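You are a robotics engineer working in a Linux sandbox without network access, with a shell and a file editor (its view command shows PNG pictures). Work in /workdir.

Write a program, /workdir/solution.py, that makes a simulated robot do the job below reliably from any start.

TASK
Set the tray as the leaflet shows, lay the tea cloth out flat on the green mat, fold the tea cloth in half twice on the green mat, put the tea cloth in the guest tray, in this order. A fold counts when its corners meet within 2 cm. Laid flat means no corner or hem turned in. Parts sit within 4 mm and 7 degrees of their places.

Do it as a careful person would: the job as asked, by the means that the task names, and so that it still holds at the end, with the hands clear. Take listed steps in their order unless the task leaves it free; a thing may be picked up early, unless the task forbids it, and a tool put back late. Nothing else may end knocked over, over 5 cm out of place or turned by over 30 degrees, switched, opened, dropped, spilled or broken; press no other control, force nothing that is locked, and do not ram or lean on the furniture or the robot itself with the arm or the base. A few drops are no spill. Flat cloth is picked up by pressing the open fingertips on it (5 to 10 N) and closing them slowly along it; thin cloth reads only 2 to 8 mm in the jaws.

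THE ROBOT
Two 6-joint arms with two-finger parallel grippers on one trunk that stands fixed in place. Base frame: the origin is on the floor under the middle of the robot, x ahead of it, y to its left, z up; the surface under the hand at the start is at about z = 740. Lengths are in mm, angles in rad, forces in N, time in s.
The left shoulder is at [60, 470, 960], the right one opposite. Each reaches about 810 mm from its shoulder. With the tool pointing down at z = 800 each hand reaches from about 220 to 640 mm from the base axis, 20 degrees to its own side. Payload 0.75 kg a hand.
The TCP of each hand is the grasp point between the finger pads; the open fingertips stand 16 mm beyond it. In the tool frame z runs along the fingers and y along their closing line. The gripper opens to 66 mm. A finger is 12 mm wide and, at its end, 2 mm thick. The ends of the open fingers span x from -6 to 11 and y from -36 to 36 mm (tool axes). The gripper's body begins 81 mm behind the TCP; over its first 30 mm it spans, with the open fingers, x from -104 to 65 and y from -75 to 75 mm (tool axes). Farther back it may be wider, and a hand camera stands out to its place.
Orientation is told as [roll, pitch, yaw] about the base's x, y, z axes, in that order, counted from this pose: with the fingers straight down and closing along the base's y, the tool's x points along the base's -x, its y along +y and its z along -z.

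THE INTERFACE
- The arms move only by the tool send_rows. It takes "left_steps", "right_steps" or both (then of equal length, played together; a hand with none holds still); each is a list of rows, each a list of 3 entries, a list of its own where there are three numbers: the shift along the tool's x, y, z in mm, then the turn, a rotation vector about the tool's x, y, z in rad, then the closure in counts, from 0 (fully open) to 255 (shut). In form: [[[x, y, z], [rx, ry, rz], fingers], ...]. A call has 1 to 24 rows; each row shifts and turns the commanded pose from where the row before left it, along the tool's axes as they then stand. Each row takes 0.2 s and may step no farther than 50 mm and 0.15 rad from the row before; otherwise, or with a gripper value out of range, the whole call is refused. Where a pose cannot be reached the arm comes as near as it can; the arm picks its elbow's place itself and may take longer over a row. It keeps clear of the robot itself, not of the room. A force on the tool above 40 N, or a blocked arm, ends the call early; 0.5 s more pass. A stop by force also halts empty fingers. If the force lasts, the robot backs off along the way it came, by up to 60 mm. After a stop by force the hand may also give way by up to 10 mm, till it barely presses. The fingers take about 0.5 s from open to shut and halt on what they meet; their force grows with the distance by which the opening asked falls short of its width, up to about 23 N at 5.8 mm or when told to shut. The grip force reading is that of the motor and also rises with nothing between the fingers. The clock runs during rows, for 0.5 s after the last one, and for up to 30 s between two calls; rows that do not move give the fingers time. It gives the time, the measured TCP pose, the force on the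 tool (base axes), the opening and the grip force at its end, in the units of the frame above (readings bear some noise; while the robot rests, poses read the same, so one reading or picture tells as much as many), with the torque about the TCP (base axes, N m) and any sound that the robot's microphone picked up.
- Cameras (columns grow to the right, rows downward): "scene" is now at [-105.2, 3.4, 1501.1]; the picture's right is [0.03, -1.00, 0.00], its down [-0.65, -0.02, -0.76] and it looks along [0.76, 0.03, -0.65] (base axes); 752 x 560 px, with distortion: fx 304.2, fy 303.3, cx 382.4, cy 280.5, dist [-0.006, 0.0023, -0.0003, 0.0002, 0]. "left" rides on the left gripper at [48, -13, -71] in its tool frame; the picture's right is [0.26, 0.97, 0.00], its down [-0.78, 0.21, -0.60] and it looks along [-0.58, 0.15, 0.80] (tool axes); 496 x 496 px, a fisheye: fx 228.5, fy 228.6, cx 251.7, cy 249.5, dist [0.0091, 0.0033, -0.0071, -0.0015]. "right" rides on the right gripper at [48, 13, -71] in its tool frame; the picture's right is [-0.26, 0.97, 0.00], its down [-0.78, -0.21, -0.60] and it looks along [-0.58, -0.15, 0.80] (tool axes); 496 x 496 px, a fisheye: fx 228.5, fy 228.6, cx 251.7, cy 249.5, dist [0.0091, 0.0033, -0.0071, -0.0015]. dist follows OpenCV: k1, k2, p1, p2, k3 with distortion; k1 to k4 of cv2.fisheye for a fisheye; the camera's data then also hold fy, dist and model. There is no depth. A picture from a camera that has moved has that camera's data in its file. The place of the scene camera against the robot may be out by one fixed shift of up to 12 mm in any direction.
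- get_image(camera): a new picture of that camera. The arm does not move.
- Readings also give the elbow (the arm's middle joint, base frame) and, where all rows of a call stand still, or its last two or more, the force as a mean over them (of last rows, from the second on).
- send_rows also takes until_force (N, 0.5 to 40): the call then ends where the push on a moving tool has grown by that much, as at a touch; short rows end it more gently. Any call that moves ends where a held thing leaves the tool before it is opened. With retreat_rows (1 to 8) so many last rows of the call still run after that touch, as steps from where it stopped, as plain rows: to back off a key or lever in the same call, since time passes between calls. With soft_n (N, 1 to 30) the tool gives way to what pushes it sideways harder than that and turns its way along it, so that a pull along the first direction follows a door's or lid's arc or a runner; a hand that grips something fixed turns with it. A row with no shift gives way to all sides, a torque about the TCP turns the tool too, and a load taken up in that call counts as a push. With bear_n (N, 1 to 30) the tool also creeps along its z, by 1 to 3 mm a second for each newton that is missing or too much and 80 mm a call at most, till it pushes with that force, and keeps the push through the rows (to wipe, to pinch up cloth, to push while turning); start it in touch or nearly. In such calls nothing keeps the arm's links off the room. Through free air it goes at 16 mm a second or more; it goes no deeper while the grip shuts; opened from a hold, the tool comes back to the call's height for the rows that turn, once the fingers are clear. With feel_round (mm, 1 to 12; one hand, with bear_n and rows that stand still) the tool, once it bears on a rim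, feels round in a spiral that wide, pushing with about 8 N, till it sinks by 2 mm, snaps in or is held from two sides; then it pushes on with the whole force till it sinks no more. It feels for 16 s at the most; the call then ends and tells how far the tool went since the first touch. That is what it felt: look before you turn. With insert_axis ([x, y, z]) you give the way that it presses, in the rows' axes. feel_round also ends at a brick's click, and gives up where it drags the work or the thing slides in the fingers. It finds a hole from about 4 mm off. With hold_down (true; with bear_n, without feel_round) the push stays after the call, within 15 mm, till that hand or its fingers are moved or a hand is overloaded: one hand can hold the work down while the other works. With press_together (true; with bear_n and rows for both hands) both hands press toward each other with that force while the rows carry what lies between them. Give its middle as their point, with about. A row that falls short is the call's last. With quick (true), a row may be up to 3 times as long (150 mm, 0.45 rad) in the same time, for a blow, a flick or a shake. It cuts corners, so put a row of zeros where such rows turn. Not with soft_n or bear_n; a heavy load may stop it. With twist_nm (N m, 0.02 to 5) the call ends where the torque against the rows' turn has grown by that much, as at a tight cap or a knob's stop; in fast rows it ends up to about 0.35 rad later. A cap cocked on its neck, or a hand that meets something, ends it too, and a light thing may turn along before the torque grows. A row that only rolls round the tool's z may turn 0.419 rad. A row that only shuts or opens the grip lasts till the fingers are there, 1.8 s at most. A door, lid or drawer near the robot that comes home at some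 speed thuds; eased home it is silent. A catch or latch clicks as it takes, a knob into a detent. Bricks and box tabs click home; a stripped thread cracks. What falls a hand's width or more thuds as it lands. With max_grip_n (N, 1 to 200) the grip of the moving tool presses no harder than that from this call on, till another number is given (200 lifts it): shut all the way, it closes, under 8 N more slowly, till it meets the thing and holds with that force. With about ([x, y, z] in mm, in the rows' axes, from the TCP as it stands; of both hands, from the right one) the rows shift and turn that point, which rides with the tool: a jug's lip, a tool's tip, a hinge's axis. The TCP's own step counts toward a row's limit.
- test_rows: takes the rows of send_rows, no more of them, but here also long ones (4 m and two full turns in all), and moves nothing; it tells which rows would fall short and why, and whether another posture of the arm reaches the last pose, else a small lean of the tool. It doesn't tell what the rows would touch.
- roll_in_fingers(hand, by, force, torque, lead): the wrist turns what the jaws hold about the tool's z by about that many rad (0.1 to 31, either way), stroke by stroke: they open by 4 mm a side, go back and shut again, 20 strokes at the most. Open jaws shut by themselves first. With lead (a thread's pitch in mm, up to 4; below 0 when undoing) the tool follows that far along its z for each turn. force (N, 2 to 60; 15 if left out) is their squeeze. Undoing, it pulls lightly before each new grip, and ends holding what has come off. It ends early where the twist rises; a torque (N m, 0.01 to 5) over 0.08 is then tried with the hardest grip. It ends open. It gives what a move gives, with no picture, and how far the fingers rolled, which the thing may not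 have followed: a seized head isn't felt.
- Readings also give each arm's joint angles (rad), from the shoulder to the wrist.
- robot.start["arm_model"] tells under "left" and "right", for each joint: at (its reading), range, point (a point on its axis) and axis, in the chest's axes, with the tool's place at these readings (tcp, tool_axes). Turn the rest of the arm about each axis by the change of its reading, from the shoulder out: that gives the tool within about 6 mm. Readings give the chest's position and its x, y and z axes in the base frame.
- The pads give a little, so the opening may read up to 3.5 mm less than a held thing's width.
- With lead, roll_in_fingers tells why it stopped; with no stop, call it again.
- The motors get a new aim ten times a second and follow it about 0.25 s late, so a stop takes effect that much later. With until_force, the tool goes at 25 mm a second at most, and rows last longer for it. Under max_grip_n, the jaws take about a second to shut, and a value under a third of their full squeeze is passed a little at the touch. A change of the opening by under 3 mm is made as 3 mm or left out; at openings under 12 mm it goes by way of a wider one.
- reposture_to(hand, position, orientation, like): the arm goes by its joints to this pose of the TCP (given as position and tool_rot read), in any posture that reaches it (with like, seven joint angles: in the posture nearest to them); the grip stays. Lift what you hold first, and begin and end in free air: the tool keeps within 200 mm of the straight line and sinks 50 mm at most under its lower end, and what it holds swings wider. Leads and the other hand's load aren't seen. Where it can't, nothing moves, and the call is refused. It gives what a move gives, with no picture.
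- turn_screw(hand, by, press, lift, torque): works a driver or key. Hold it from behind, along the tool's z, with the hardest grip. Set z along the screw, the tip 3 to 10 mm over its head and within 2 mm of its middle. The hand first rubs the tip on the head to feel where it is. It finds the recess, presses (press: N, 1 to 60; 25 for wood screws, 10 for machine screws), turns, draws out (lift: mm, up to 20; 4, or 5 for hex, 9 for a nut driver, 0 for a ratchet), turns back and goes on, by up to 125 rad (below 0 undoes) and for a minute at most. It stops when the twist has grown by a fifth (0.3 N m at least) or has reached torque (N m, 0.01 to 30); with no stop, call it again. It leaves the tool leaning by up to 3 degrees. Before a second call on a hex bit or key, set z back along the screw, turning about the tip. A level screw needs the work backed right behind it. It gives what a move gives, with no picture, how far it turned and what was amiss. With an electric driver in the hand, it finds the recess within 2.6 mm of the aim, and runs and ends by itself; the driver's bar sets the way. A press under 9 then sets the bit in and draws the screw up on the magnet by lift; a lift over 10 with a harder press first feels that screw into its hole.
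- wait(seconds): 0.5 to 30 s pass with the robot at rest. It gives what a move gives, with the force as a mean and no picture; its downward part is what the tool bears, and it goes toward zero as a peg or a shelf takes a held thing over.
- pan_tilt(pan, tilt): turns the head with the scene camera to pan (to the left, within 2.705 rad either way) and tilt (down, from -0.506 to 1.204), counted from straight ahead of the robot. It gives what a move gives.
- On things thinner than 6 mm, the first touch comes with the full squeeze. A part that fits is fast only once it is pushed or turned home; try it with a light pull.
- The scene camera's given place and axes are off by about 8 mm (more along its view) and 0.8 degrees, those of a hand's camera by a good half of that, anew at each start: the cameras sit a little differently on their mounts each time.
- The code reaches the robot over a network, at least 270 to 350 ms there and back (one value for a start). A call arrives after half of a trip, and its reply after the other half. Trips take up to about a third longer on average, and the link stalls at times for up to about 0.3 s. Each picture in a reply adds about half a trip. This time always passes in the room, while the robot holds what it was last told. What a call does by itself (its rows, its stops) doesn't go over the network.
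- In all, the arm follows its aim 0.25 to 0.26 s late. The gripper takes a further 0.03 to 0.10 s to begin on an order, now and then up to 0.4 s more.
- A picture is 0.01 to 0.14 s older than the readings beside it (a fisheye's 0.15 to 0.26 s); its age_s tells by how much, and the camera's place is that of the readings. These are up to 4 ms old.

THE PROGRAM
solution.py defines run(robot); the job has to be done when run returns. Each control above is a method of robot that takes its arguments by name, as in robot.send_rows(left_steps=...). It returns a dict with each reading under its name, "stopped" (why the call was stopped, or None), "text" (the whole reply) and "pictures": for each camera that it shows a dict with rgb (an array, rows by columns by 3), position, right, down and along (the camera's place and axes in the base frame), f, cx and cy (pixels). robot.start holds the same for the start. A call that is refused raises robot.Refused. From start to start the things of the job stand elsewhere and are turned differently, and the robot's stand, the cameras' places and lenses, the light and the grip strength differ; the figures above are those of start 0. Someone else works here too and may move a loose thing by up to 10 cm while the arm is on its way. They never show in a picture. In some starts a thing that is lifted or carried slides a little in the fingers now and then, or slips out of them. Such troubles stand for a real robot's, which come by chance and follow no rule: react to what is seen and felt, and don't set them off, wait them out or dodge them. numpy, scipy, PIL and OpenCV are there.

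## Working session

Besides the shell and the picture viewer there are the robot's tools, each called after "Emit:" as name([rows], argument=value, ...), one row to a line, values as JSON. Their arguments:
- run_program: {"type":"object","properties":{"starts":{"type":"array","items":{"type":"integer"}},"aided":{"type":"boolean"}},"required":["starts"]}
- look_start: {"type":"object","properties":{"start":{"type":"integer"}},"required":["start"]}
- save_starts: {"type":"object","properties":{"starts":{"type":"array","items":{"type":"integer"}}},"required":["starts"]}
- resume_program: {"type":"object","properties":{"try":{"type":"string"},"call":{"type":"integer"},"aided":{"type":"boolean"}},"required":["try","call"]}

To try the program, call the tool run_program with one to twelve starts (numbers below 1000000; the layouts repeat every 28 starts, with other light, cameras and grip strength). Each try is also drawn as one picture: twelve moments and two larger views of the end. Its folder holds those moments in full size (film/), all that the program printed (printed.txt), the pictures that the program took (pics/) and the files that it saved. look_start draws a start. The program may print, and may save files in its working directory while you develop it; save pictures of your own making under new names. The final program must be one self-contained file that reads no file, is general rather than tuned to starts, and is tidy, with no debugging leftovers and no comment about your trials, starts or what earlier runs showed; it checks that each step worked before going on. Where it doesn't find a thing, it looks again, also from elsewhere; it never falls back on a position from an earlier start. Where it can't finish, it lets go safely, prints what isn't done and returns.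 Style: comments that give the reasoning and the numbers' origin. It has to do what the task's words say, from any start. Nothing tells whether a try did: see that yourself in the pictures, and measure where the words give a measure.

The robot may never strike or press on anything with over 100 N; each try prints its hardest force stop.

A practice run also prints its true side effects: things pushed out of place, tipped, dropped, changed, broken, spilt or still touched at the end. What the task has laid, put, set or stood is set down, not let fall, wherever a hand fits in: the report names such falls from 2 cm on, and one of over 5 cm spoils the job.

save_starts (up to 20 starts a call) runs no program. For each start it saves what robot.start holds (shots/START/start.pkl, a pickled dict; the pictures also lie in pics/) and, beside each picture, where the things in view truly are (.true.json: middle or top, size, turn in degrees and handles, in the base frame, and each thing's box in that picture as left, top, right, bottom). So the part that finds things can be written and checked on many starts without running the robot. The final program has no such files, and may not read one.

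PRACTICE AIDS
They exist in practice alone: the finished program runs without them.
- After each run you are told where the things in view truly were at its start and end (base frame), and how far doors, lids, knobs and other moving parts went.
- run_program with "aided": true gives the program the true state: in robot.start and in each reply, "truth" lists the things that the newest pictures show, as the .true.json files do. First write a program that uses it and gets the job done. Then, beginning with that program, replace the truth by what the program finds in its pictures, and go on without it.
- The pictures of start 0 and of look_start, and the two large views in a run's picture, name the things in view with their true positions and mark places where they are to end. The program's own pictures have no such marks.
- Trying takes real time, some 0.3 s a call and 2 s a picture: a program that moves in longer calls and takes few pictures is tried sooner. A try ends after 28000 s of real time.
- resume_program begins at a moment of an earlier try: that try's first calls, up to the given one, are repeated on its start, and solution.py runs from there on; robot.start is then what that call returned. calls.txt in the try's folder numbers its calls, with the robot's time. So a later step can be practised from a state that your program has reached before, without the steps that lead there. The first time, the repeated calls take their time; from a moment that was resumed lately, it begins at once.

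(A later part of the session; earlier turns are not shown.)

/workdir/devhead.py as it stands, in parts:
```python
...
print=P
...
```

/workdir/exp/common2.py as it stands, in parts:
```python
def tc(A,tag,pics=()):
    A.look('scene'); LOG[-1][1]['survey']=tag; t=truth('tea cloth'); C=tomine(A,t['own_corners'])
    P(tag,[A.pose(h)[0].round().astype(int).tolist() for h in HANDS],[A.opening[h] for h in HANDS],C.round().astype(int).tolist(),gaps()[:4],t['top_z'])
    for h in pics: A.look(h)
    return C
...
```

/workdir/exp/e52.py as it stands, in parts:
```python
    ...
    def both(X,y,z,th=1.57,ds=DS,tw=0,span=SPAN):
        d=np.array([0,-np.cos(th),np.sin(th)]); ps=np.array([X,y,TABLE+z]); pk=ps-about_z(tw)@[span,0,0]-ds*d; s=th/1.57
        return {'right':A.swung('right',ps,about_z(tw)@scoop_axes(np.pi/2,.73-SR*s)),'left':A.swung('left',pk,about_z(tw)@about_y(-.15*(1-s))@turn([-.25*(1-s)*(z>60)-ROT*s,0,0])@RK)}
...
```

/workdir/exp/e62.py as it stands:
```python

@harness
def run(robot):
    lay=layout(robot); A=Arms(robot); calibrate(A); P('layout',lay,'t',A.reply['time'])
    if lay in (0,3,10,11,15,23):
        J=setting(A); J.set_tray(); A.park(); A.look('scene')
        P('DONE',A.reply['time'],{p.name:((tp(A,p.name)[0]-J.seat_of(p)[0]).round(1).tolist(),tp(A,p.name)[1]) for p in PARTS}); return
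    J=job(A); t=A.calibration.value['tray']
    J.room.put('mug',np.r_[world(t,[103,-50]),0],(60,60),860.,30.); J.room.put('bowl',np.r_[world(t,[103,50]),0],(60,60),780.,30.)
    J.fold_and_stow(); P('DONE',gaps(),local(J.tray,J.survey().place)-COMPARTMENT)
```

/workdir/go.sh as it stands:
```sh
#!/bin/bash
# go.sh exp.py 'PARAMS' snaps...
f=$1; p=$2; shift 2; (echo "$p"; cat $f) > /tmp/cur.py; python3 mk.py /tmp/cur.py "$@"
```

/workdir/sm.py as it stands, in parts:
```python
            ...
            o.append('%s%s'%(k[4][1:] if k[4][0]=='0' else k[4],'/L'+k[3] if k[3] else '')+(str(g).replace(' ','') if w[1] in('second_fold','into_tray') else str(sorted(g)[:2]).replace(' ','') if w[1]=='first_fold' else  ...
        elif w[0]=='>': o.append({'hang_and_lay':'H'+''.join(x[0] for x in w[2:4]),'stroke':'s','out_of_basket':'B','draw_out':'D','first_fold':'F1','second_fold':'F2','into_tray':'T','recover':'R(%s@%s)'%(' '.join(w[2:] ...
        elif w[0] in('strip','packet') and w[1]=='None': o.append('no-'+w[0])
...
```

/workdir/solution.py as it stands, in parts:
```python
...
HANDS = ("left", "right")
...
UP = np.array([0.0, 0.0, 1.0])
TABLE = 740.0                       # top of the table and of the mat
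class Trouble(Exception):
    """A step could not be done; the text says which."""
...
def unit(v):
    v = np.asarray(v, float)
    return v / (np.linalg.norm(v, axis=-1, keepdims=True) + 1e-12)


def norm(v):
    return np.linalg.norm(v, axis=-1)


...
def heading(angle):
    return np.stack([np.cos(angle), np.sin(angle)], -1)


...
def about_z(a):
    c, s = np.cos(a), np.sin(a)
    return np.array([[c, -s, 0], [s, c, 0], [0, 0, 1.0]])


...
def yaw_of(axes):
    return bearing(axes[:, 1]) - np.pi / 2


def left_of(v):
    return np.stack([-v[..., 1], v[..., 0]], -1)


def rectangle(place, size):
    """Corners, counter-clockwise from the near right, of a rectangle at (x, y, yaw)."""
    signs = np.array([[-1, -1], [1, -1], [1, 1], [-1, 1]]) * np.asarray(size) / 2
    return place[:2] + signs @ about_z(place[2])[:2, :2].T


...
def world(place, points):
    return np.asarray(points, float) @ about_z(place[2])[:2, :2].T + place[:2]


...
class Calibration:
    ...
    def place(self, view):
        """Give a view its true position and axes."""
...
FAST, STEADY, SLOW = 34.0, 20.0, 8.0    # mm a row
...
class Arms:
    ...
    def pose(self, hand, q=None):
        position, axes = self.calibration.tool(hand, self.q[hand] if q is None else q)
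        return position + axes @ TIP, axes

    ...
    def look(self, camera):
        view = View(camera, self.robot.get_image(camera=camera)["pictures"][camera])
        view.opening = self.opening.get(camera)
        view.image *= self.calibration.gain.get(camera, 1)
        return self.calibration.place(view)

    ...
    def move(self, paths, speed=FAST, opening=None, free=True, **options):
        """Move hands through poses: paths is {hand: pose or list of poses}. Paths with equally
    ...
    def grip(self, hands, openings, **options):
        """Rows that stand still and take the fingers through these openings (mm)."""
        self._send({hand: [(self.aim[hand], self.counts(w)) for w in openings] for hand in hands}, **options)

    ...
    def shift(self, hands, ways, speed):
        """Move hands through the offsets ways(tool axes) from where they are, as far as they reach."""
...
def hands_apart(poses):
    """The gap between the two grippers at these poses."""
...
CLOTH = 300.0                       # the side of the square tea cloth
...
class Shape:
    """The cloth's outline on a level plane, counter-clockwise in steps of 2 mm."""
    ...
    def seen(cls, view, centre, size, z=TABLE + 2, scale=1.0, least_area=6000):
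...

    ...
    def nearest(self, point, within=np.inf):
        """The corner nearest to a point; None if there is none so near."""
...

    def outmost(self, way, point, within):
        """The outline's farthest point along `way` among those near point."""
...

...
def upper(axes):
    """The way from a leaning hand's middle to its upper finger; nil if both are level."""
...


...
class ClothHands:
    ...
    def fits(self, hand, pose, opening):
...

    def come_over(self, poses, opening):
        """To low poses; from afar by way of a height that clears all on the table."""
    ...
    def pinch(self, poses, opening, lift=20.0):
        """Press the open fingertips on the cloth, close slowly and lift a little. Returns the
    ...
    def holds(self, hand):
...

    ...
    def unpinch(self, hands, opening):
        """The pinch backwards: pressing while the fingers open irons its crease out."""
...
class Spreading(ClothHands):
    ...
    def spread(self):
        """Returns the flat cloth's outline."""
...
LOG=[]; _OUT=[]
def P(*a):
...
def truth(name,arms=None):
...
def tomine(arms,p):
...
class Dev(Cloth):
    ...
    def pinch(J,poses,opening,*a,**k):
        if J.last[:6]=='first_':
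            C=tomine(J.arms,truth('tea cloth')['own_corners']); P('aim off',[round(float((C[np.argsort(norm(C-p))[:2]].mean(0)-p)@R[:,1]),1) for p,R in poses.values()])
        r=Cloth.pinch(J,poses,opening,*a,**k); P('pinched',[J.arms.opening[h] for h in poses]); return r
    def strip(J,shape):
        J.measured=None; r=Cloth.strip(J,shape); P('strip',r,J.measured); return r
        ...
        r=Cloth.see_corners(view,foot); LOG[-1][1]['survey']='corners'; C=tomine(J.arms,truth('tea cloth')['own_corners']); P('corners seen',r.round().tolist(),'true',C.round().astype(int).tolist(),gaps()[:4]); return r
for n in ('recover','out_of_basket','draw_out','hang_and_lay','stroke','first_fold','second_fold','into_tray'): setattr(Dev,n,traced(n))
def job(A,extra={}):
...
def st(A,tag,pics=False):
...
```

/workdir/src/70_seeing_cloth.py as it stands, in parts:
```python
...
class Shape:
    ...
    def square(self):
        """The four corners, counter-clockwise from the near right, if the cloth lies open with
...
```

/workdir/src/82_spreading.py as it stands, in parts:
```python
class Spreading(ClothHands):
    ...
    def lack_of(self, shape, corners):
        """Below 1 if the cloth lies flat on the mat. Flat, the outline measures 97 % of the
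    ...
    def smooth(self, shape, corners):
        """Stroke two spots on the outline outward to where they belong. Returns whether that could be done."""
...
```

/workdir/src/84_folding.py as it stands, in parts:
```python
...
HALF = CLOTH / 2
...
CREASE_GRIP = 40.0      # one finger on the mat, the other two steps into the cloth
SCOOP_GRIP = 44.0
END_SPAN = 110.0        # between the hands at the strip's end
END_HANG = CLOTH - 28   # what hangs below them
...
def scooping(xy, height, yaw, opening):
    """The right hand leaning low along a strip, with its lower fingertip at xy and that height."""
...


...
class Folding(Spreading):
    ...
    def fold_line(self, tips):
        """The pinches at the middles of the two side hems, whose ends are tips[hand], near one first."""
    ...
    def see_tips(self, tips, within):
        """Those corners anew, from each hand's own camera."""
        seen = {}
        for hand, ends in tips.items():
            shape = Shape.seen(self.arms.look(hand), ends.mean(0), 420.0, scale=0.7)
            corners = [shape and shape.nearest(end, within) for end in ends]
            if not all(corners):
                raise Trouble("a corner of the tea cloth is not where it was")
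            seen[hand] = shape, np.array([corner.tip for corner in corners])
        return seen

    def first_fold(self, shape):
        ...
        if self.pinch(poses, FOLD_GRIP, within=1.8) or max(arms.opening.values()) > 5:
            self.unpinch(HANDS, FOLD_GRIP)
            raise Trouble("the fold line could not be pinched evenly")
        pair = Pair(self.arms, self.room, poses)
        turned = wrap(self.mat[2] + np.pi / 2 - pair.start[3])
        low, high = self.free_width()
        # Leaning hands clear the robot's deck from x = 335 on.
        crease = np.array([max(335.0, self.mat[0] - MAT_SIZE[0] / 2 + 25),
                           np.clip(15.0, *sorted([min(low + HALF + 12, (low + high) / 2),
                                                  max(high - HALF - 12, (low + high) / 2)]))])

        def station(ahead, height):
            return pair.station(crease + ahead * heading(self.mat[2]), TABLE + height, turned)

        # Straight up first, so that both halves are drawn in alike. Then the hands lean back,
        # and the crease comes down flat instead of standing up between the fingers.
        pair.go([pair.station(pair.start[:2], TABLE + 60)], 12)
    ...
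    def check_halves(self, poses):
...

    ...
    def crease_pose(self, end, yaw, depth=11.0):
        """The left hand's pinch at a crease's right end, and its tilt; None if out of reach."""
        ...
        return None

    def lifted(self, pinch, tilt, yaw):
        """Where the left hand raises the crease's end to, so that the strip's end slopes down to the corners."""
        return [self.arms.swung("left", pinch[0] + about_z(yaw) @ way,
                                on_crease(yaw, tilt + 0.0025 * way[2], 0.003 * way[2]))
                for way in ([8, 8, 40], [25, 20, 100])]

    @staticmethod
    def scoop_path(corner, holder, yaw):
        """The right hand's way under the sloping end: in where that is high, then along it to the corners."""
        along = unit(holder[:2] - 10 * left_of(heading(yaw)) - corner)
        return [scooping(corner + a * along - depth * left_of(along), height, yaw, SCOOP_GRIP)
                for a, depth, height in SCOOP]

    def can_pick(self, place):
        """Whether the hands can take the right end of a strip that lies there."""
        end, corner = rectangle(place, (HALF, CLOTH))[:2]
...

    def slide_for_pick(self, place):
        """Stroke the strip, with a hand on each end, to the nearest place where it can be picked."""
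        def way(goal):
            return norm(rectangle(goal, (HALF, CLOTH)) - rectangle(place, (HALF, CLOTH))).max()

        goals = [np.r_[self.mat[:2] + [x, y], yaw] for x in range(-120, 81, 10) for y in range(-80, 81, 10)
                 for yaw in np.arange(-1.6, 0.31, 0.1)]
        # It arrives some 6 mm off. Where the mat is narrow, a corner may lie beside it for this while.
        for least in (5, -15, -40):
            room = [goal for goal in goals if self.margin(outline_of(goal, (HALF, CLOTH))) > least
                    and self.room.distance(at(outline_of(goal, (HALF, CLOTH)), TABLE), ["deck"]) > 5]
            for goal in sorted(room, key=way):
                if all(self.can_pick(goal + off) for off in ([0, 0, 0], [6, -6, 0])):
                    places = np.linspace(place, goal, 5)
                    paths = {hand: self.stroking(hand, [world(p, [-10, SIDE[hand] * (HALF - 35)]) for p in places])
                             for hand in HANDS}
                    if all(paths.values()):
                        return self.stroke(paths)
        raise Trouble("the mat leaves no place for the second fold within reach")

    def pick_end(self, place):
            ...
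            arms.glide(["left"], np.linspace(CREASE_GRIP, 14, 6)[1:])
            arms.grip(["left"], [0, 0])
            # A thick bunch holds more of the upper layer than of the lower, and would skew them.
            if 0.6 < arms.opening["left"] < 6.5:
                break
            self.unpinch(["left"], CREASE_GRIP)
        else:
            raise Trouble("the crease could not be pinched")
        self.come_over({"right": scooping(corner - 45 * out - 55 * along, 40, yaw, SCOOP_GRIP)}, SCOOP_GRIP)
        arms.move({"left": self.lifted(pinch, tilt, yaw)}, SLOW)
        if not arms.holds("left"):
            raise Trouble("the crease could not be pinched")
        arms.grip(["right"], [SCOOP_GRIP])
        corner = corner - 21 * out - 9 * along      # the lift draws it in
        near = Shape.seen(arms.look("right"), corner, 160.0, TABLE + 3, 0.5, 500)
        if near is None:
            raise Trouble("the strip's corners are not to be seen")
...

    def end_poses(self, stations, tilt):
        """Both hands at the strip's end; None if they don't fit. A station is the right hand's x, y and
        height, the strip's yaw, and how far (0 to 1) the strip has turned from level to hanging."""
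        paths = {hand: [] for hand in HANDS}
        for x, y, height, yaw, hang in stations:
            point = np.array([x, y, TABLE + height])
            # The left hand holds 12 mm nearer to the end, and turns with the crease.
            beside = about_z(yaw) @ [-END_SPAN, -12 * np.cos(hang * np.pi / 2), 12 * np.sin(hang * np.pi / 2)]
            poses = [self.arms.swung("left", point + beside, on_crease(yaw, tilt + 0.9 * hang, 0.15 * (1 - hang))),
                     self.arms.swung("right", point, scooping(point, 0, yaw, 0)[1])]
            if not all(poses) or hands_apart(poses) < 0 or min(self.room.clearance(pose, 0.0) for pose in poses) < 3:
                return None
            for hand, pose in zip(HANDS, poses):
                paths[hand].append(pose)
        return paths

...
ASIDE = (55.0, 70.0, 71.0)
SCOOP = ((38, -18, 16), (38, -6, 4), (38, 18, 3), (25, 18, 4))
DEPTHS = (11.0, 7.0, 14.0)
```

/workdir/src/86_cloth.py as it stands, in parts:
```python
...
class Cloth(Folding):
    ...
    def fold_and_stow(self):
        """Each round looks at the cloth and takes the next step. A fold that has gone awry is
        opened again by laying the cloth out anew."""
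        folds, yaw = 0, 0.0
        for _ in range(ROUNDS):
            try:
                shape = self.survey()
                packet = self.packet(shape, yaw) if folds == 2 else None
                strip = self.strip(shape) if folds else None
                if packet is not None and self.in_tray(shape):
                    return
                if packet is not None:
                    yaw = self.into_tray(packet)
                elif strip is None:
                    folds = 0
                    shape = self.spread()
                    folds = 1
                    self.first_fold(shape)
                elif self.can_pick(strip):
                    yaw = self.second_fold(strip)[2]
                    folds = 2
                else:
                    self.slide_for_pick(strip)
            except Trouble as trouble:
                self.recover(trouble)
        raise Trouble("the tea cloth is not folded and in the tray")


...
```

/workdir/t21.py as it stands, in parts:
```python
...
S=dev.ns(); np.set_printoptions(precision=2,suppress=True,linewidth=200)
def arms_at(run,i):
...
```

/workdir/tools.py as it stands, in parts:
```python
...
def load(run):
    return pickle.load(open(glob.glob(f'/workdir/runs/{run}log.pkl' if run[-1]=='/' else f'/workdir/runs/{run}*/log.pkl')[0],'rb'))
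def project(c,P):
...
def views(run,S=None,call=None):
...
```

```bash
cd /workdir && cat > /tmp/ed.py <<'E'
import sys; sys.path.insert(0,'/workdir'); from sub import *
cut('src/84_folding.py','    @staticmethod\n    def scoop_path','    def slide_for_pick','''    def scoop_path(self, corner, holder, yaw):
        """The right hand's poses, with their openings, round the strip's sloping end: from above and
        in where that is high, then nearly shut along it, which combs both layers out to their corners."""
        along = unit(holder[0][:2] - 10 * left_of(heading(yaw)) - corner)
        for entry in (50, 44, 38):
            path = [(scooping(corner + a * along - depth * left_of(along), height, yaw + turned, opening), opening)
                    for a, depth, height, turned, opening in
                    ((entry, -14, 35, 0.2, SCOOP_GRIP), (entry, -10, 3, 0.2, SCOOP_GRIP), (entry, 19, 3, 0.2, SCOOP_GRIP),
                     (entry, 19, 4, 0.2, COMB_GRIP), (25, 19, 5, 0.0, COMB_GRIP))]
            if all(self.fits("right", pose, opening) and hands_apart([holder, pose]) > -2 for pose, opening in path):
                return path
        return None

    def can_pick(self, place):
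        """Whether the hands can take the right end of a strip that lies there."""
        end, corner = rectangle(place, (HALF, CLOTH))[:2]
        found = self.crease_pose(end, place[2])
        holder = found and self.lifted(*found, place[2])[-1]
        return bool(holder and self.scoop_path(world(np.r_[corner, place[2]], DRAWN_IN), holder, place[2]))

''')
cut('src/84_folding.py','''        self.come_over({"right": scooping(corner - 45''','    def end_poses','''        corner = world(np.r_[corner, yaw], DRAWN_IN)
        looking = scooping(corner - 24 * out - 50 * along, 40, yaw, SCOOP_GRIP)
        self.come_over({"right": looking}, SCOOP_GRIP)
        arms.move({"left": self.lifted(pinch, tilt, yaw)}, SLOW)
        for _ in range(2):
            if arms.holds("left") and self.scoop(corner, yaw):
                return tilt
            arms.move({"right": looking}, SLOW)
        arms.move({"left": [self.lifted(pinch, tilt, yaw)[0], (pinch[0] + 8 * UP, pinch[1])]}, SLOW)
        self.unpinch(["left"], CREASE_GRIP)
        raise Trouble("the strip's corners could not be gripped together")

    def scoop(self, corner, yaw):
        """The right hand grips the two corners that lie about there. Returns whether it has both."""
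        arms = self.arms
        arms.grip(["right"], [SCOOP_GRIP])
        near = Shape.seen(arms.look("right"), corner, 160.0, TABLE + 3, 0.5, 500)
        path = near and self.scoop_path(near.outmost(about_z(yaw)[:2, :2] @ [0.5, -1], corner, 50), arms.pose("left"), yaw)
        if not path:
            return False
        (above, _), (beside, _), (under, _), (narrow, _), (end, _) = path
        arms.move({"right": [above, beside, under]}, SLOW)
        arms.move({"right": narrow}, 3, opening=(SCOOP_GRIP, COMB_GRIP))       # the lower finger stays where it is
        arms.move({"right": end}, 5)
        arms.grip(["right"], [0, 0])
        if arms.opening["right"] > 2.15:        # one layer alone reads under 2 mm
            return True
        arms.move({"right": (end[0] + upper(end[1]) * (SCOOP_GRIP - COMB_GRIP) / 2, end[1])}, 4, opening=(12.0, SCOOP_GRIP))
        arms.shift(["right"], lambda axes: [-35 * left_of(heading(yaw)) @ np.eye(2, 3)], SLOW)
        return False

''')
sub('src/84_folding.py',('SCOOP_GRIP = 44.0\n','SCOOP_GRIP, COMB_GRIP = 62.0, 8.0\nDRAWN_IN = np.array([-21.0, -9.0])     # how the corners move when the crease is lifted\n'),
('SCOOP = ((38, -18, 16), (38, -6, 4), (38, 18, 3), (25, 18, 4))\n',''),('np.clip(15.0, *sorted','np.clip(45.0, *sorted'))
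sub('src/86_cloth.py',('''                    folds = 0
                    shape = self.spread()
''','''                    folds = 0
                    shape = self.spread()
'''))
sub('exp/common2.py',('''            C=tomine(J.arms,truth('tea cloth')['own_corners']); P('aim off\'''','''            C=tomine(J.arms,truth('tea cloth')['own_corners']); P('aim off\''''),
('''    def strip(J,shape):''','''    def check_halves(J,poses):
        A=J.arms; A.grip(HANDS,[0]); o=[]
        for h in HANDS:
            v=A.look(h); LOG[-1][1]['survey']='halves'; p,R=A.pose(h); C=tomine(A,truth('tea cloth')['own_corners']); C=C[np.argsort(norm(C-p))[:2]]; sh=Shape.seen(v,p,420.,scale=.7)
            a=heading(yaw_of(R)+np.pi/2); a*=np.sign(a[0]); C=C[np.argsort(C[:,0])]; seen=[sh.nearest(c[:2],25) for c in C] if sh else [None]
            o.append((h[0],'true',((C-p)[:,:2]@a).round().tolist(),C[:,2].tolist(),'seen',all(seen) and [round((c.tip-p[:2])@a) for c in seen]))
        P('halves',*o)
    def scoop(J,corner,yaw):
        r=Cloth.scoop(J,corner,yaw); C=st(J.arms,'scooped %d'%r); return r
    def strip(J,shape):'''),("'stroke','first_fold'","'stroke','slide_for_pick','first_fold'"))
sub('sm.py',("'into_tray':'T',","'into_tray':'T','slide_for_pick':'SL',"))
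E
python3 /tmp/ed.py && (cat exp/common2.py exp/e62.py) > /tmp/e.py && ./go.sh /tmp/e.py 'LIMIT=620' && python3 -m pyflakes solution.py 2>&1 | head; python3 -c "import solution"
```

```text
Traceback (most recent call last):
  File "/tmp/ed.py", line 62, in <module>
    sub('exp/common2.py',('''            C=tomine(J.arms,truth('tea cloth')['own_corners']); P('aim off\'''','''            C=tomine(J.arms,truth('tea cloth')['own_corners']); P('aim off\''''),
    ~~~^^^^^^^^^^^^^^^^^^^^^^^^^^^^^^^^^^^^^^^^^^^^^^^^^^^^^^^^^^^^^^^^^^^^^^^^^^^^^^^^^^^^^^^^^^^^^^^^^^^^^^^^^^^^^^^^^^^^^^^^^^^^^^^^^^^^^^^^^^^^^^^^^^^^^^^^^^^^^^^^^^^^^^^^^^^^^^^^^^^^^^^^^^
    ('''    def strip(J,shape):''','''    def check_halves(J,poses):
    ^^^^^^^^^^^^^^^^^^^^^^^^^^^^^^^^^^^^^^^^^^^^^^^^^^^^^^^^^^^^^^^^
    ...<7 lines>...
            r=Cloth.scoop(J,corner,yaw); C=st(J.arms,'scooped %d'%r); return r
            ^^^^^^^^^^^^^^^^^^^^^^^^^^^^^^^^^^^^^^^^^^^^^^^^^^^^^^^^^^^^^^^^^^
        def strip(J,shape):'''),("'stroke','first_fold'","'stroke','slide_for_pick','first_fold'"))
        ^^^^^^^^^^^^^^^^^^^^^^^^^^^^^^^^^^^^^^^^^^^^^^^^^^^^^^^^^^^^^^^^^^^^^^^^^^^^^^^^^^^^^^^^^^^
  File "/workdir/sub.py", line 4, in sub
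    assert s.count(a)==1,(p,a,s.count(a)); s=s.replace(a,b)
           ^^^^^^^^^^^^^
AssertionError: ('exp/common2.py', "            C=tomine(J.arms,truth('tea cloth')['own_corners']); P('aim off'", 0)
```

```bash
cd /workdir && cat > /tmp/ed2.py <<'E'
import sys; sys.path.insert(0,'/workdir'); from sub import *
sub('exp/common2.py',
('''    def strip(J,shape):''','''    def check_halves(J,poses):
        A=J.arms; A.grip(HANDS,[0]); o=[]
        for h in HANDS:
            v=A.look(h); LOG[-1][1]['survey']='halves'; p,R=A.pose(h); C=tomine(A,truth('tea cloth')['own_corners']); C=C[np.argsort(norm(C-p))[:2]]; sh=Shape.seen(v,p,420.,scale=.7)
            a=heading(yaw_of(R)+np.pi/2); a*=np.sign(a[0]); C=C[np.argsort(C[:,0])]; seen=[sh.nearest(c[:2],25) for c in C] if sh else [None]
            o.append((h[0],'true',((C-p)[:,:2]@a).round().tolist(),C[:,2].tolist(),'seen',all(seen) and [round((c.tip-p[:2])@a) for c in seen]))
        P('halves',*o)
    def scoop(J,corner,yaw):
        r=Cloth.scoop(J,corner,yaw); C=st(J.arms,'scooped %d'%r); return r
    def strip(J,shape):'''),("'stroke','first_fold'","'stroke','slide_for_pick','first_fold'"))
sub('sm.py',("'into_tray':'T',","'into_tray':'T','slide_for_pick':'SL',"))
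E
python3 /tmp/ed2.py && (cat exp/common2.py exp/e62.py) > /tmp/e.py && ./go.sh /tmp/e.py 'LIMIT=620' && python3 -c "import solution" ; cat > t26.py <<'E'
from t21 import *
import time
for run,i in (('084_start14/',137),('083_start22/',191),('083_start26/',186)):
    a,room=arms_at(run,i); J=S.Cloth(a,room); V,c,_=views(run,S); sh=S.Shape.seen(V[i],J.mat[:2],(560,1300)); pl=J.strip(sh); t=time.time(); print(run,pl,J.can_pick(pl),J.can_pick(pl+[0,30,0]),time.time()-t)
run='084_start14/'; a,room=arms_at(run,122); J=S.Cloth(a,room); V,c,_=views(run,S); sh=S.Shape.seen(V[122],J.mat[:2],(560,1300)); tips=np.array([c.tip for c in sh.square()])
print(J.fold_line({"left": tips[[3, 2]], "right": tips[[0, 1]]}),J.lack_of(sh,sh.square()))
J.stroke=lambda p:print({h:(q[0][0],q[-1][0]) for h,q in p.items()}); J.smooth(sh,sh.square())
E
timeout 300 python3 t26.py 2>&1
```

```text
084_start14/ [397.15 -36.54   0.01] True True 0.016619205474853516
083_start22/ [397.96  20.29   0.  ] False True 0.02000737190246582
083_start26/ [402.99 -31.09  -0.  ] True True 0.01642584800720215
{'left': (array([451.19,  75.76, 740.  ]), array([[ 0.03,  1.  ,  0.  ],
       [ 1.  , -0.03,  0.  ],
       [ 0.  ,  0.  , -1.  ]])), 'right': (array([ 442.72, -189.56,  740.  ]), array([[-0.03, -1.  ,  0.  ],
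       [-1.  ,  0.03,  0.  ],
       [ 0.  ,  0.  , -1.  ]]))} 0.35074680442037975
{'left': (array([317.83,  78.72, 740.  ]), array([315.7 ,  82.21, 740.  ])), 'right': (array([ 575.71, -191.68,  740.69]), array([ 581.14, -195.4 ,  740.69]))}Traceback (most recent call last):
  File "/tmp/ed2.py", line 2, in <module>
    sub('exp/common2.py',
    ~~~^^^^^^^^^^^^^^^^^^
    ('''    def strip(J,shape):''','''    def check_halves(J,poses):
    ^^^^^^^^^^^^^^^^^^^^^^^^^^^^^^^^^^^^^^^^^^^^^^^^^^^^^^^^^^^^^^^^
    ...<7 lines>...
            r=Cloth.scoop(J,corner,yaw); C=st(J.arms,'scooped %d'%r); return r
            ^^^^^^^^^^^^^^^^^^^^^^^^^^^^^^^^^^^^^^^^^^^^^^^^^^^^^^^^^^^^^^^^^^
        def strip(J,shape):'''),("'stroke','first_fold'","'stroke','slide_for_pick','first_fold'"))
        ^^^^^^^^^^^^^^^^^^^^^^^^^^^^^^^^^^^^^^^^^^^^^^^^^^^^^^^^^^^^^^^^^^^^^^^^^^^^^^^^^^^^^^^^^^^
  File "/workdir/sub.py", line 4, in sub
    assert s.count(a)==1,(p,a,s.count(a)); s=s.replace(a,b)
           ^^^^^^^^^^^^^
AssertionError: ('exp/common2.py', '    def strip(J,shape):', 0)
```

```bash
cd /workdir && grep -l "def strip(J" devhead.py exp/common2.py; sed -i "s#sub('exp/common2.py',#sub('devhead.py',#" /tmp/ed2.py && python3 /tmp/ed2.py && (cat exp/common2.py exp/e62.py) > /tmp/e.py && ./go.sh /tmp/e.py 'LIMIT=620' && python3 -c "import solution" && grep -c check_halves solution.py
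```

```text
devhead.py
3
```

Emit:
run_program(starts=[28,31,38,2,8,9,14,16,17,18,21,26], aided=true)

```text
start 28: the program ran to its end; ended at 445 s after 287 calls; force stops 0; side effects: none; picture: runs/085_start28/film.png
truly, at the start (base frame, mm): drip bowl middle [538.0, 494.0, 755.0], turned 112.0 degrees; tea mug middle [589.0, 247.0, 777.0], turned 169.0 degrees; tea infuser middle [747.0, 346.0, 764.0], turned 168.0 degrees; mug lid middle [633.0, 352.0, 754.0], turned -1.0 degrees; tea cloth middle [417.0, 321.0, 760.0], its own corners [[359.0, 416.0, 750.0], [331.0, 248.0, 749.0], [463.0, 222.0, 745.0], [513.0, 392.0, 745.0]], 32% lying open; green mat top [465.0, 30.0, 740.0], turned -90.0 degrees; tray top [413.0, -300.0, 746.0], turned -90.0 degrees; bamboo basket middle [418.0, 321.0, 755.0], turned -102.0 degrees
truly, at the end (base frame, mm): drip bowl middle [560.0, -251.0, 761.0], turned 94.0 degrees; tea mug middle [558.0, -348.0, 783.0], turned 158.0 degrees; tea infuser middle [557.0, -347.0, 804.0], turned 85.0 degrees; mug lid middle [557.0, -346.0, 836.0], turned -83.0 degrees; tea cloth middle [417.0, 320.0, 759.0], its own corners [[359.0, 416.0, 750.0], [331.0, 248.0, 749.0], [463.0, 223.0, 745.0], [513.0, 392.0, 745.0]], 32% lying open; green mat top [465.0, 30.0, 740.0], turned -90.0 degrees; tray top [413.0, -300.0, 746.0], turned -90.0 degrees; bamboo basket middle [418.0, 321.0, 755.0], turned -102.0 degrees; red tin middle [410.0, -970.0, 750.0], turned -90.0 degrees

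start 31: the program ran to its end; ended at 444 s after 294 calls; force stops 0; side effects: none; picture: runs/085_start31/film.png
truly, at the start (base frame, mm): drip bowl middle [552.0, 397.0, 755.0], turned 155.0 degrees; tea mug middle [676.0, 148.0, 777.0], turned 90.0 degrees; tea infuser middle [547.0, 145.0, 764.0], turned -12.0 degrees; mug lid middle [628.0, 264.0, 754.0], turned 179.0 degrees; tea cloth middle [368.0, 230.0, 760.0], its own corners [[285.0, 303.0, 750.0], [307.0, 134.0, 749.0], [441.0, 147.0, 745.0], [439.0, 325.0, 745.0]], 32% lying open; green mat top [465.0, -70.0, 740.0], turned -90.0 degrees; tray top [413.0, -400.0, 746.0], turned -90.0 degrees; bamboo basket middle [369.0, 230.0, 755.0], turned -85.0 degrees; guest tray middle [460.0, -400.0, 748.0], turned -180.0 degrees
truly, at the end (base frame, mm): drip bowl middle [562.0, -352.0, 761.0], turned 68.0 degrees; tea mug middle [560.0, -448.0, 783.0], turned 13.0 degrees; tea infuser middle [561.0, -446.0, 804.0], turned -83.0 degrees; mug lid middle [562.0, -446.0, 836.0], turned 94.0 degrees; tea cloth middle [368.0, 230.0, 760.0], its own corners [[285.0, 303.0, 750.0], [307.0, 134.0, 749.0], [441.0, 147.0, 745.0], [439.0, 325.0, 745.0]], 32% lying open; green mat top [465.0, -70.0, 740.0], turned -90.0 degrees; tray top [415.0, -399.0, 746.0], turned -90.0 degrees; guest tray middle [462.0, -400.0, 748.0], turned 180.0 degrees

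start 38: the program ran to its end; ended at 621 s after 422 calls; force stops 0; side effects: none; picture: runs/085_start38/film.png
truly, at the start (base frame, mm): drip bowl middle [519.0, 467.0, 755.0], turned -16.0 degrees; tea mug middle [593.0, 157.0, 777.0], turned -140.0 degrees; tea infuser middle [598.0, 364.0, 764.0], turned 37.0 degrees; mug lid middle [761.0, 400.0, 754.0], turned -138.0 degrees; tea cloth middle [400.0, 280.0, 760.0], its own corners [[373.0, 387.0, 750.0], [295.0, 236.0, 749.0], [413.0, 171.0, 745.0], [513.0, 318.0, 745.0]], 32% lying open; green mat top [465.0, 30.0, 740.0], turned -90.0 degrees; tray top [413.0, -300.0, 746.0], turned -90.0 degrees; bamboo basket middle [401.0, 279.0, 755.0], turned -120.0 degrees
truly, at the end (base frame, mm): drip bowl middle [564.0, -250.0, 761.0], turned -104.0 degrees; tea mug middle [564.0, -347.0, 783.0], turned 159.0 degrees; tea infuser middle [563.0, -347.0, 804.0], turned -63.0 degrees; mug lid middle [562.0, -348.0, 836.0], turned -174.0 degrees; tea cloth middle [400.0, 280.0, 760.0], its own corners [[373.0, 387.0, 750.0], [295.0, 236.0, 749.0], [413.0, 171.0, 745.0], [513.0, 318.0, 745.0]], 32% lying open; green mat top [465.0, 30.0, 740.0], turned -90.0 degrees; tray top [417.0, -299.0, 746.0], turned -90.0 degrees; red tin middle [410.0, -970.0, 750.0], turned -90.0 degrees

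start 2: the program ran to its end; ended at 674 s after 276 calls; force stops 0; side effects: none; picture: runs/085_start2/film.png
truly, at the start (base frame, mm): drip bowl middle [573.0, 312.0, 755.0], turned -35.0 degrees; tea mug middle [638.0, 443.0, 777.0], turned 71.0 degrees; tea infuser middle [712.0, 342.0, 764.0], turned 13.0 degrees; mug lid middle [548.0, 469.0, 754.0], turned -72.0 degrees; tea cloth middle [367.0, 293.0, 760.0], its own corners [[287.0, 369.0, 750.0], [302.0, 200.0, 749.0], [437.0, 209.0, 745.0], [442.0, 386.0, 745.0]], 32% lying open; green mat top [415.0, 80.0, 740.0], turned -90.0 degrees; tray top [363.0, -250.0, 746.0], turned -90.0 degrees; bamboo basket middle [368.0, 294.0, 755.0], turned -87.0 degrees; guest tray middle [410.0, -250.0, 748.0], turned -180.0 degrees
truly, at the end (base frame, mm): drip bowl middle [573.0, 312.0, 755.0], turned -35.0 degrees; tea mug middle [638.0, 443.0, 777.0], turned 71.0 degrees; tea infuser middle [712.0, 342.0, 764.0], turned 13.0 degrees; mug lid middle [548.0, 469.0, 754.0], turned -72.0 degrees; tea cloth middle [384.0, 32.0, 746.0], its own corners [[257.0, 163.0, 757.0], [258.0, -101.0, 745.0], [468.0, -107.0, 755.0], [515.0, 163.0, 744.0]], 77% lying open; green mat top [415.0, 80.0, 740.0], turned -90.0 degrees; tray top [363.0, -250.0, 746.0], turned -90.0 degrees; red tin middle [360.0, -920.0, 750.0], turned -90.0 degrees; tea cake middle [480.0, -930.0, 750.0], turned -90.0 degrees; bamboo basket middle [370.0, 296.0, 755.0], turned -87.0 degrees

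start 8: the program ran to its end; ended at 664 s after 273 calls; force stops 0; side effects: none; picture: runs/085_start8/film.png
truly, at the start (base frame, mm): drip bowl middle [688.0, 400.0, 755.0], turned 149.0 degrees; tea mug middle [639.0, 197.0, 777.0], turned -136.0 degrees; tea infuser middle [722.0, 298.0, 764.0], turned -75.0 degrees; mug lid middle [509.0, 395.0, 754.0], turned -118.0 degrees; tea cloth middle [381.0, 159.0, 760.0], its own corners [[287.0, 217.0, 750.0], [337.0, 55.0, 749.0], [467.0, 91.0, 745.0], [435.0, 265.0, 745.0]], 32% lying open; green mat top [465.0, -70.0, 740.0], turned -90.0 degrees; tray top [413.0, -400.0, 746.0], turned -90.0 degrees; bamboo basket middle [382.0, 160.0, 755.0], turned -75.0 degrees; guest tray middle [460.0, -400.0, 748.0], turned 180.0 degrees
truly, at the end (base frame, mm): drip bowl middle [688.0, 400.0, 755.0], turned 149.0 degrees; tea mug middle [639.0, 197.0, 777.0], turned -136.0 degrees; tea infuser middle [722.0, 298.0, 764.0], turned -75.0 degrees; mug lid middle [509.0, 395.0, 754.0], turned -118.0 degrees; tea cloth middle [455.0, -134.0, 746.0], its own corners [[282.0, -127.0, 741.0], [330.0, -267.0, 741.0], [628.0, -242.0, 746.0], [491.0, 12.0, 741.0]], 77% lying open; green mat top [465.0, -70.0, 740.0], turned -90.0 degrees; tray top [413.0, -400.0, 746.0], turned -90.0 degrees; guest tray middle [460.0, -400.0, 748.0], turned 180.0 degrees

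start 9: the program ran to its end; ended at 633 s after 265 calls; force stops 0; side effects: none; picture: runs/085_start9/film.png
truly, at the start (base frame, mm): drip bowl middle [526.0, 368.0, 755.0], turned 5.0 degrees; tea mug middle [691.0, 249.0, 777.0], turned 165.0 degrees; tea infuser middle [639.0, 360.0, 764.0], turned 148.0 degrees; mug lid middle [521.0, 493.0, 754.0], turned 139.0 degrees; tea cloth middle [376.0, 328.0, 760.0], its own corners [[295.0, 403.0, 750.0], [313.0, 234.0, 749.0], [448.0, 244.0, 745.0], [450.0, 422.0, 745.0]], 33% lying open; green mat top [465.0, 30.0, 740.0], turned -90.0 degrees; tray top [413.0, -300.0, 746.0], turned -90.0 degrees; bamboo basket middle [378.0, 328.0, 755.0], turned -86.0 degrees
truly, at the end (base frame, mm): drip bowl middle [526.0, 368.0, 755.0], turned 5.0 degrees; tea mug middle [691.0, 249.0, 777.0], turned 165.0 degrees; tea infuser middle [639.0, 360.0, 764.0], turned 148.0 degrees; mug lid middle [521.0, 493.0, 754.0], turned 139.0 degrees; tea cloth middle [474.0, 10.0, 744.0], its own corners [[346.0, -151.0, 741.0], [600.0, -121.0, 756.0], [610.0, 146.0, 747.0], [321.0, 145.0, 742.0]], 88% lying open; green mat top [465.0, 30.0, 740.0], turned -90.0 degrees; tray top [413.0, -300.0, 746.0], turned -90.0 degrees; bamboo basket middle [378.0, 328.0, 755.0], turned -86.0 degrees; red tin middle [410.0, -970.0, 750.0], turned -90.0 degrees

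start 14: the program ran to its end; ended at 674 s after 267 calls; force stops 0; side effects: none; picture: runs/085_start14/film.png
truly, at the start (base frame, mm): drip bowl middle [545.0, 394.0, 755.0], turned 175.0 degrees; tea mug middle [604.0, 204.0, 777.0], turned -75.0 degrees; tea infuser middle [726.0, 281.0, 764.0], turned 142.0 degrees; mug lid middle [609.0, 306.0, 754.0], turned -152.0 degrees; tea cloth middle [392.0, 307.0, 760.0], its own corners [[312.0, 383.0, 750.0], [327.0, 214.0, 749.0], [462.0, 222.0, 745.0], [467.0, 399.0, 745.0]], 32% lying open; green mat top [465.0, -70.0, 740.0], turned -90.0 degrees; tray top [413.0, -400.0, 746.0], turned -90.0 degrees; bamboo basket middle [394.0, 307.0, 755.0], turned -87.0 degrees
truly, at the end (base frame, mm): drip bowl middle [545.0, 394.0, 755.0], turned 175.0 degrees; tea mug middle [604.0, 204.0, 777.0], turned -75.0 degrees; tea infuser middle [726.0, 281.0, 764.0], turned 142.0 degrees; mug lid middle [609.0, 306.0, 754.0], turned -152.0 degrees; tea cloth middle [559.0, -41.0, 751.0], its own corners [[608.0, 80.0, 756.0], [448.0, -87.0, 755.0], [604.0, -194.0, 741.0], [626.0, 96.0, 744.0]], 40% lying open; green mat top [465.0, -70.0, 740.0], turned -90.0 degrees; tray top [413.0, -400.0, 746.0], turned -90.0 degrees; guest tray middle [460.0, -400.0, 748.0], turned 180.0 degrees; bamboo basket middle [394.0, 307.0, 755.0], turned -87.0 degrees

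start 16: the program ran to its end; ended at 643 s after 264 calls; force stops 0; side effects: gt basket was pushed out of place; picture: runs/085_start16/film.png
truly, at the start (base frame, mm): drip bowl middle [581.0, 385.0, 755.0], turned -160.0 degrees; tea mug middle [623.0, 260.0, 777.0], turned -115.0 degrees; tea infuser middle [754.0, 381.0, 764.0], turned 43.0 degrees; mug lid middle [689.0, 485.0, 754.0], turned 38.0 degrees; tea cloth middle [388.0, 286.0, 760.0], its own corners [[310.0, 364.0, 750.0], [322.0, 195.0, 749.0], [457.0, 200.0, 745.0], [465.0, 377.0, 745.0]], 32% lying open; green mat top [465.0, 30.0, 740.0], turned -90.0 degrees; tray top [413.0, -300.0, 746.0], turned -90.0 degrees; bamboo basket middle [390.0, 286.0, 755.0], turned -88.0 degrees; guest tray middle [460.0, -300.0, 748.0], turned 180.0 degrees
truly, at the end (base frame, mm): drip bowl middle [581.0, 385.0, 755.0], turned -160.0 degrees; tea mug middle [623.0, 260.0, 777.0], turned -115.0 degrees; tea infuser middle [754.0, 381.0, 764.0], turned 43.0 degrees; mug lid middle [689.0, 485.0, 754.0], turned 38.0 degrees; tea cloth middle [473.0, -44.0, 754.0], its own corners [[551.0, 86.0, 754.0], [426.0, 27.0, 741.0], [435.0, -151.0, 745.0], [516.0, -147.0, 755.0]], 39% lying open; green mat top [465.0, 30.0, 740.0], turned -90.0 degrees; tray top [413.0, -300.0, 746.0], turned -90.0 degrees; red tin middle [410.0, -970.0, 750.0], turned -90.0 degrees

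start 17: the program ran to its end; ended at 621 s after 252 calls; force stops 0; side effects: none; picture: runs/085_start17/film.png
truly, at the start (base frame, mm): drip bowl middle [535.0, 477.0, 755.0], turned 147.0 degrees; tea mug middle [664.0, 272.0, 777.0], turned 97.0 degrees; tea infuser middle [578.0, 272.0, 764.0], turned 132.0 degrees; mug lid middle [695.0, 392.0, 754.0], turned -105.0 degrees; tea cloth middle [386.0, 272.0, 760.0], its own corners [[329.0, 367.0, 750.0], [299.0, 200.0, 749.0], [431.0, 172.0, 745.0], [483.0, 342.0, 745.0]], 32% lying open; green mat top [465.0, -20.0, 740.0], turned -90.0 degrees; tray top [413.0, -350.0, 746.0], turned -90.0 degrees; bamboo basket middle [387.0, 272.0, 755.0], turned -102.0 degrees; guest tray middle [460.0, -350.0, 748.0], turned 180.0 degrees
truly, at the end (base frame, mm): drip bowl middle [535.0, 477.0, 755.0], turned 147.0 degrees; tea mug middle [664.0, 272.0, 777.0], turned 97.0 degrees; tea infuser middle [578.0, 272.0, 764.0], turned 132.0 degrees; mug lid middle [695.0, 392.0, 754.0], turned -105.0 degrees; tea cloth middle [450.0, -37.0, 742.0], its own corners [[295.0, -178.0, 747.0], [581.0, -146.0, 741.0], [592.0, 91.0, 753.0], [312.0, 118.0, 741.0]], 94% lying open; green mat top [465.0, -20.0, 740.0], turned -90.0 degrees; tray top [413.0, -350.0, 746.0], turned -90.0 degrees; guest tray middle [460.0, -350.0, 748.0], turned 180.0 degrees

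start 18: the program ran to its end; ended at 624 s after 266 calls; force stops 0; side effects: none; picture: runs/085_start18/film.png
truly, at the start (base frame, mm): drip bowl middle [587.0, 402.0, 755.0], turned -148.0 degrees; tea mug middle [741.0, 437.0, 777.0], turned -61.0 degrees; tea infuser middle [753.0, 345.0, 764.0], turned 76.0 degrees; mug lid middle [627.0, 505.0, 754.0], turned -81.0 degrees; tea cloth middle [397.0, 379.0, 760.0], its own corners [[301.0, 433.0, 750.0], [359.0, 273.0, 749.0], [487.0, 315.0, 745.0], [446.0, 488.0, 745.0]], 32% lying open; green mat top [465.0, 30.0, 740.0], turned -90.0 degrees; tray top [413.0, -300.0, 746.0], turned -90.0 degrees; bamboo basket middle [399.0, 380.0, 755.0], turned -72.0 degrees
truly, at the end (base frame, mm): drip bowl middle [587.0, 402.0, 755.0], turned -148.0 degrees; tea mug middle [741.0, 437.0, 777.0], turned -61.0 degrees; tea infuser middle [753.0, 345.0, 764.0], turned 76.0 degrees; mug lid middle [627.0, 505.0, 754.0], turned -81.0 degrees; tea cloth middle [532.0, 11.0, 753.0], its own corners [[618.0, -111.0, 741.0], [595.0, -102.0, 742.0], [619.0, 142.0, 741.0], [489.0, 7.0, 741.0]], 35% lying open; green mat top [465.0, 30.0, 740.0], turned -90.0 degrees; tray top [413.0, -300.0, 746.0], turned -90.0 degrees; bamboo basket middle [399.0, 380.0, 755.0], turned -72.0 degrees; red tin middle [410.0, -970.0, 750.0], turned -90.0 degrees

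start 21: the program ran to its end; ended at 625 s after 256 calls; force stops 0; side effects: none; picture: runs/085_start21/film.png
truly, at the start (base frame, mm): drip bowl middle [590.0, 265.0, 755.0], turned -100.0 degrees; tea mug middle [434.0, 447.0, 777.0], turned 85.0 degrees; tea infuser middle [701.0, 355.0, 764.0], turned -9.0 degrees; mug lid middle [588.0, 360.0, 754.0], turned -70.0 degrees; tea cloth middle [378.0, 235.0, 760.0], its own corners [[308.0, 321.0, 750.0], [303.0, 151.0, 749.0], [438.0, 143.0, 745.0], [464.0, 318.0, 745.0]], 32% lying open; green mat top [465.0, -70.0, 740.0], turned -90.0 degrees; tray top [413.0, -400.0, 746.0], turned -90.0 degrees; bamboo basket middle [380.0, 235.0, 755.0], turned -94.0 degrees
truly, at the end (base frame, mm): drip bowl middle [590.0, 265.0, 755.0], turned -100.0 degrees; tea mug middle [434.0, 447.0, 777.0], turned 85.0 degrees; tea infuser middle [701.0, 355.0, 764.0], turned -9.0 degrees; mug lid middle [588.0, 360.0, 754.0], turned -70.0 degrees; tea cloth middle [558.0, -47.0, 747.0], its own corners [[488.0, 117.0, 750.0], [532.0, 94.0, 752.0], [524.0, -184.0, 743.0], [469.0, -180.0, 741.0]], 49% lying open; green mat top [465.0, -70.0, 740.0], turned -90.0 degrees; tray top [413.0, -400.0, 746.0], turned -90.0 degrees; guest tray middle [460.0, -400.0, 748.0], turned -180.0 degrees

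start 26: the program ran to its end; ended at 666 s after 285 calls; force stops 0; side effects: none; picture: runs/085_start26/film.png
truly, at the start (base frame, mm): drip bowl middle [605.0, 430.0, 755.0], turned 135.0 degrees; tea mug middle [540.0, 234.0, 777.0], turned -115.0 degrees; tea infuser middle [593.0, 332.0, 764.0], turned 91.0 degrees; mug lid middle [712.0, 299.0, 754.0], turned 69.0 degrees; tea cloth middle [365.0, 235.0, 760.0], its own corners [[289.0, 315.0, 750.0], [296.0, 145.0, 749.0], [431.0, 147.0, 745.0], [445.0, 324.0, 745.0]], 32% lying open; green mat top [465.0, -70.0, 740.0], turned -90.0 degrees; tray top [413.0, -400.0, 746.0], turned -90.0 degrees; bamboo basket middle [367.0, 235.0, 755.0], turned -90.0 degrees; guest tray middle [460.0, -400.0, 748.0], turned 180.0 degrees
truly, at the end (base frame, mm): drip bowl middle [605.0, 430.0, 755.0], turned 135.0 degrees; tea mug middle [540.0, 234.0, 777.0], turned -115.0 degrees; tea infuser middle [593.0, 332.0, 764.0], turned 91.0 degrees; mug lid middle [712.0, 299.0, 754.0], turned 69.0 degrees; tea cloth middle [353.0, -70.0, 751.0], its own corners [[324.0, 55.0, 752.0], [350.0, 45.0, 743.0], [418.0, -42.0, 741.0], [389.0, -114.0, 762.0]], 27% lying open; green mat top [465.0, -70.0, 740.0], turned -90.0 degrees; tray top [413.0, -400.0, 746.0], turned -90.0 degrees; guest tray middle [460.0, -400.0, 748.0], turned 180.0 degrees
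```

```bash
cd /workdir && python3 sm.py 085 2>&1 | cut -c1-900
```

```text
085_start2 .32 .32 B .48 D .68 HTT .80 HTT .76 HTT R(r of the tea cloth is not where it was@121) .76 HTT .80/L13.1 s .81/L8.6 s .78 HTT .76 HTT .83 HTT .76 HTT .77 !!if J.arms.reply['time']>globals().get('LIMIT',1e9): raise TimeoutError !!TimeoutError real 1043.36
085_start8 .32 .32 B .46 D .45 HTT .48 HTF R( can't reach where the cloth has to go@116) .49 HTT .65 HTF .52 HTT .62 HFT .85/L6.0 s .88/L4.9 s .89/L4.6 s .95/L2.4 s .96/L2.6 s .95/L2.3 D .77 !!if J.arms.reply['time']>globals().get('LIMIT',1e9): raise TimeoutError !!TimeoutError real 1004.86
085_start9 .33 .33 B .55 HTT .92/L4.7 s .95/L3.0 s .98/L1.6 s 1.00/L1.0 F1 .52[5,6]@131 F2 R( corners could not be gripped together@168) .52 no-strip .52 HTT .34 HFT .41 HTF .59 HFT .88/L5.2 !!if J.arms.reply['time']>globals().get('LIMIT',1e9): raise TimeoutError !!TimeoutError real 941.93
085_start14 .32 .32 B .65 HTT .93/L3.5 s 1.00/L0.8 F1 .52[3,6]@113 F2 R( corners could not be gripped together@141) .48 no-strip .48 HTT .37 HTT .35 HFT .40 HTT .37 HFT .40 !!if J.arms.reply['time']>globals().get('LIMIT',1e9): raise TimeoutError !!TimeoutError real 1161.08
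085_start16 .32 .32 B .48 HTT .44 D .45 D R(ht hand): the held thing left the tool@103) .46 D .43 HTT R( can't reach where the cloth has to go@147) .38 D .49 D .45 D .43 D .46 HTT R(r of the tea cloth is not where it was@232) .46 D R(st would have to spin round on the way@237) .46 HTT R( can't reach where the cloth has to go@258) .39 !!if J.arms.reply['time']>globals().get('LIMIT',1e9): raise TimeoutError !!TimeoutError real 1071.41
085_start17 .32 .32 B .49 HTT .79 HFT .86 HTT .86 HTT .96 HTT R(st would have to spin round on the way@171) R(st would have to spin round on the way@173) R(st would have to spin round on the way@175) R(st would have to spin round on the way@177) R(st would have to spin round on the way@179) R(st would have to spin round on the way@181) R(st would have to spin round on the way@183) R(st would have to spin round on the way@185) R(st would have to spin round on the way@187) R(st would have to spin round on the way@189) R(st would have to spin round on the way@191) R(st would have to spin round on the way@193) .89 .89/L4.8 s R(the hands would touch each other@203) .89/L4.8 s R(the hands would touch each other@207) .89/L4.8 s R(the hands would touch each other@211) .89 HTT .90/L3.9 s .95/L2.3 s .94/L2.5 !!if J.arms.reply['time']>globals().get('LIMIT',1e9): raise TimeoutError !!TimeoutError re
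085_start18 .32 .32 B .66 HTT .82 HTT .95/L2.3 s R(the hands would touch each other@96) .95/L2.3 s .96/L1.6 s 1.00/L1.0 s 1.00/L0.8 F1 .52[3,7]@150 SL s .51 F2 R( corners could not be gripped together@194) .50 no-strip .50 HFT .44 HTT .49 HFT .35 !!if J.arms.reply['time']>globals().get('LIMIT',1e9): raise TimeoutError !!TimeoutError real 935.02
085_start21 .32 .32 B .48 HTT .85 HTT .89/L4.9 s .98/L1.4 s 1.00/L0.6 F1 .52[1,7]@137 SL s .52 F2 .27[2,21,27,33,35,25]@184 no-strip T .29[2,37,29,41,43,27] no-packet no-strip .29[2,37,29,41,43,27] D .38 D .47 HFT .49 !!if J.arms.reply['time']>globals().get('LIMIT',1e9): raise TimeoutError !!TimeoutError real 951.05
085_start26 .32 .32 B .67 HTT .88 HTT .97/L1.5 s 1.00/L0.8 F1 .53[4,5]@146 F2 .28[3,25,15,13,10,12]@183 no-strip T .30[5,24,76,54,59,71] no-packet no-strip .30[5,24,76,54,59,71] D .30 D .30 HFF .28 HTF .27 !!if J.arms.reply['time']>globals().get('LIMIT',1e9): raise TimeoutError !!TimeoutError real 1031.72
085_start28 relay take carry seat take carry relay take carry seat take carry relay take carry seat take carry relay take carry seat take carry DONE 444.40 {'drip bowl': ([0.2, 0.8, 0.0], 0), 'tea mug': ([-1.8, 0.8, 0.0], 0), 'tea infuser': ([-1.4, 1.1, 0.0], 0), 'mug lid': ([-0.1, 1.7, -1.0], 0)} real 506.25
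085_start31 relay take carry seat take carry relay take carry seat take carry relay take carry seat take carry relay take carry seat take carry DONE 443.10 {'drip bowl': ([0.1, 0.7, 0.0], 0), 'tea mug': ([-1.3, 1.7, 0.0], 0), 'tea infuser': ([2.0, 3.1, 0.0], 0), 'mug lid': ([1.8, 1.0, -1.0], 0)} real 496.75
085_start38 relay take carry seat take carry R( drip bowl would not go into its place@194) seat take carry relay take carry seat take carry relay take carry seat take carry relay take carry seat take carry DONE 620.30 {'drip bowl': ([0.4, 0.5, 0.0], 0), 'tea mug': ([0.3, 0.5, 0.0], 0), 'tea infuser': ([-0.9, 0.1, 0.0], 0), 'mug lid': ([-1.2, -0.7, -1.0], 0)} real 693.12
```

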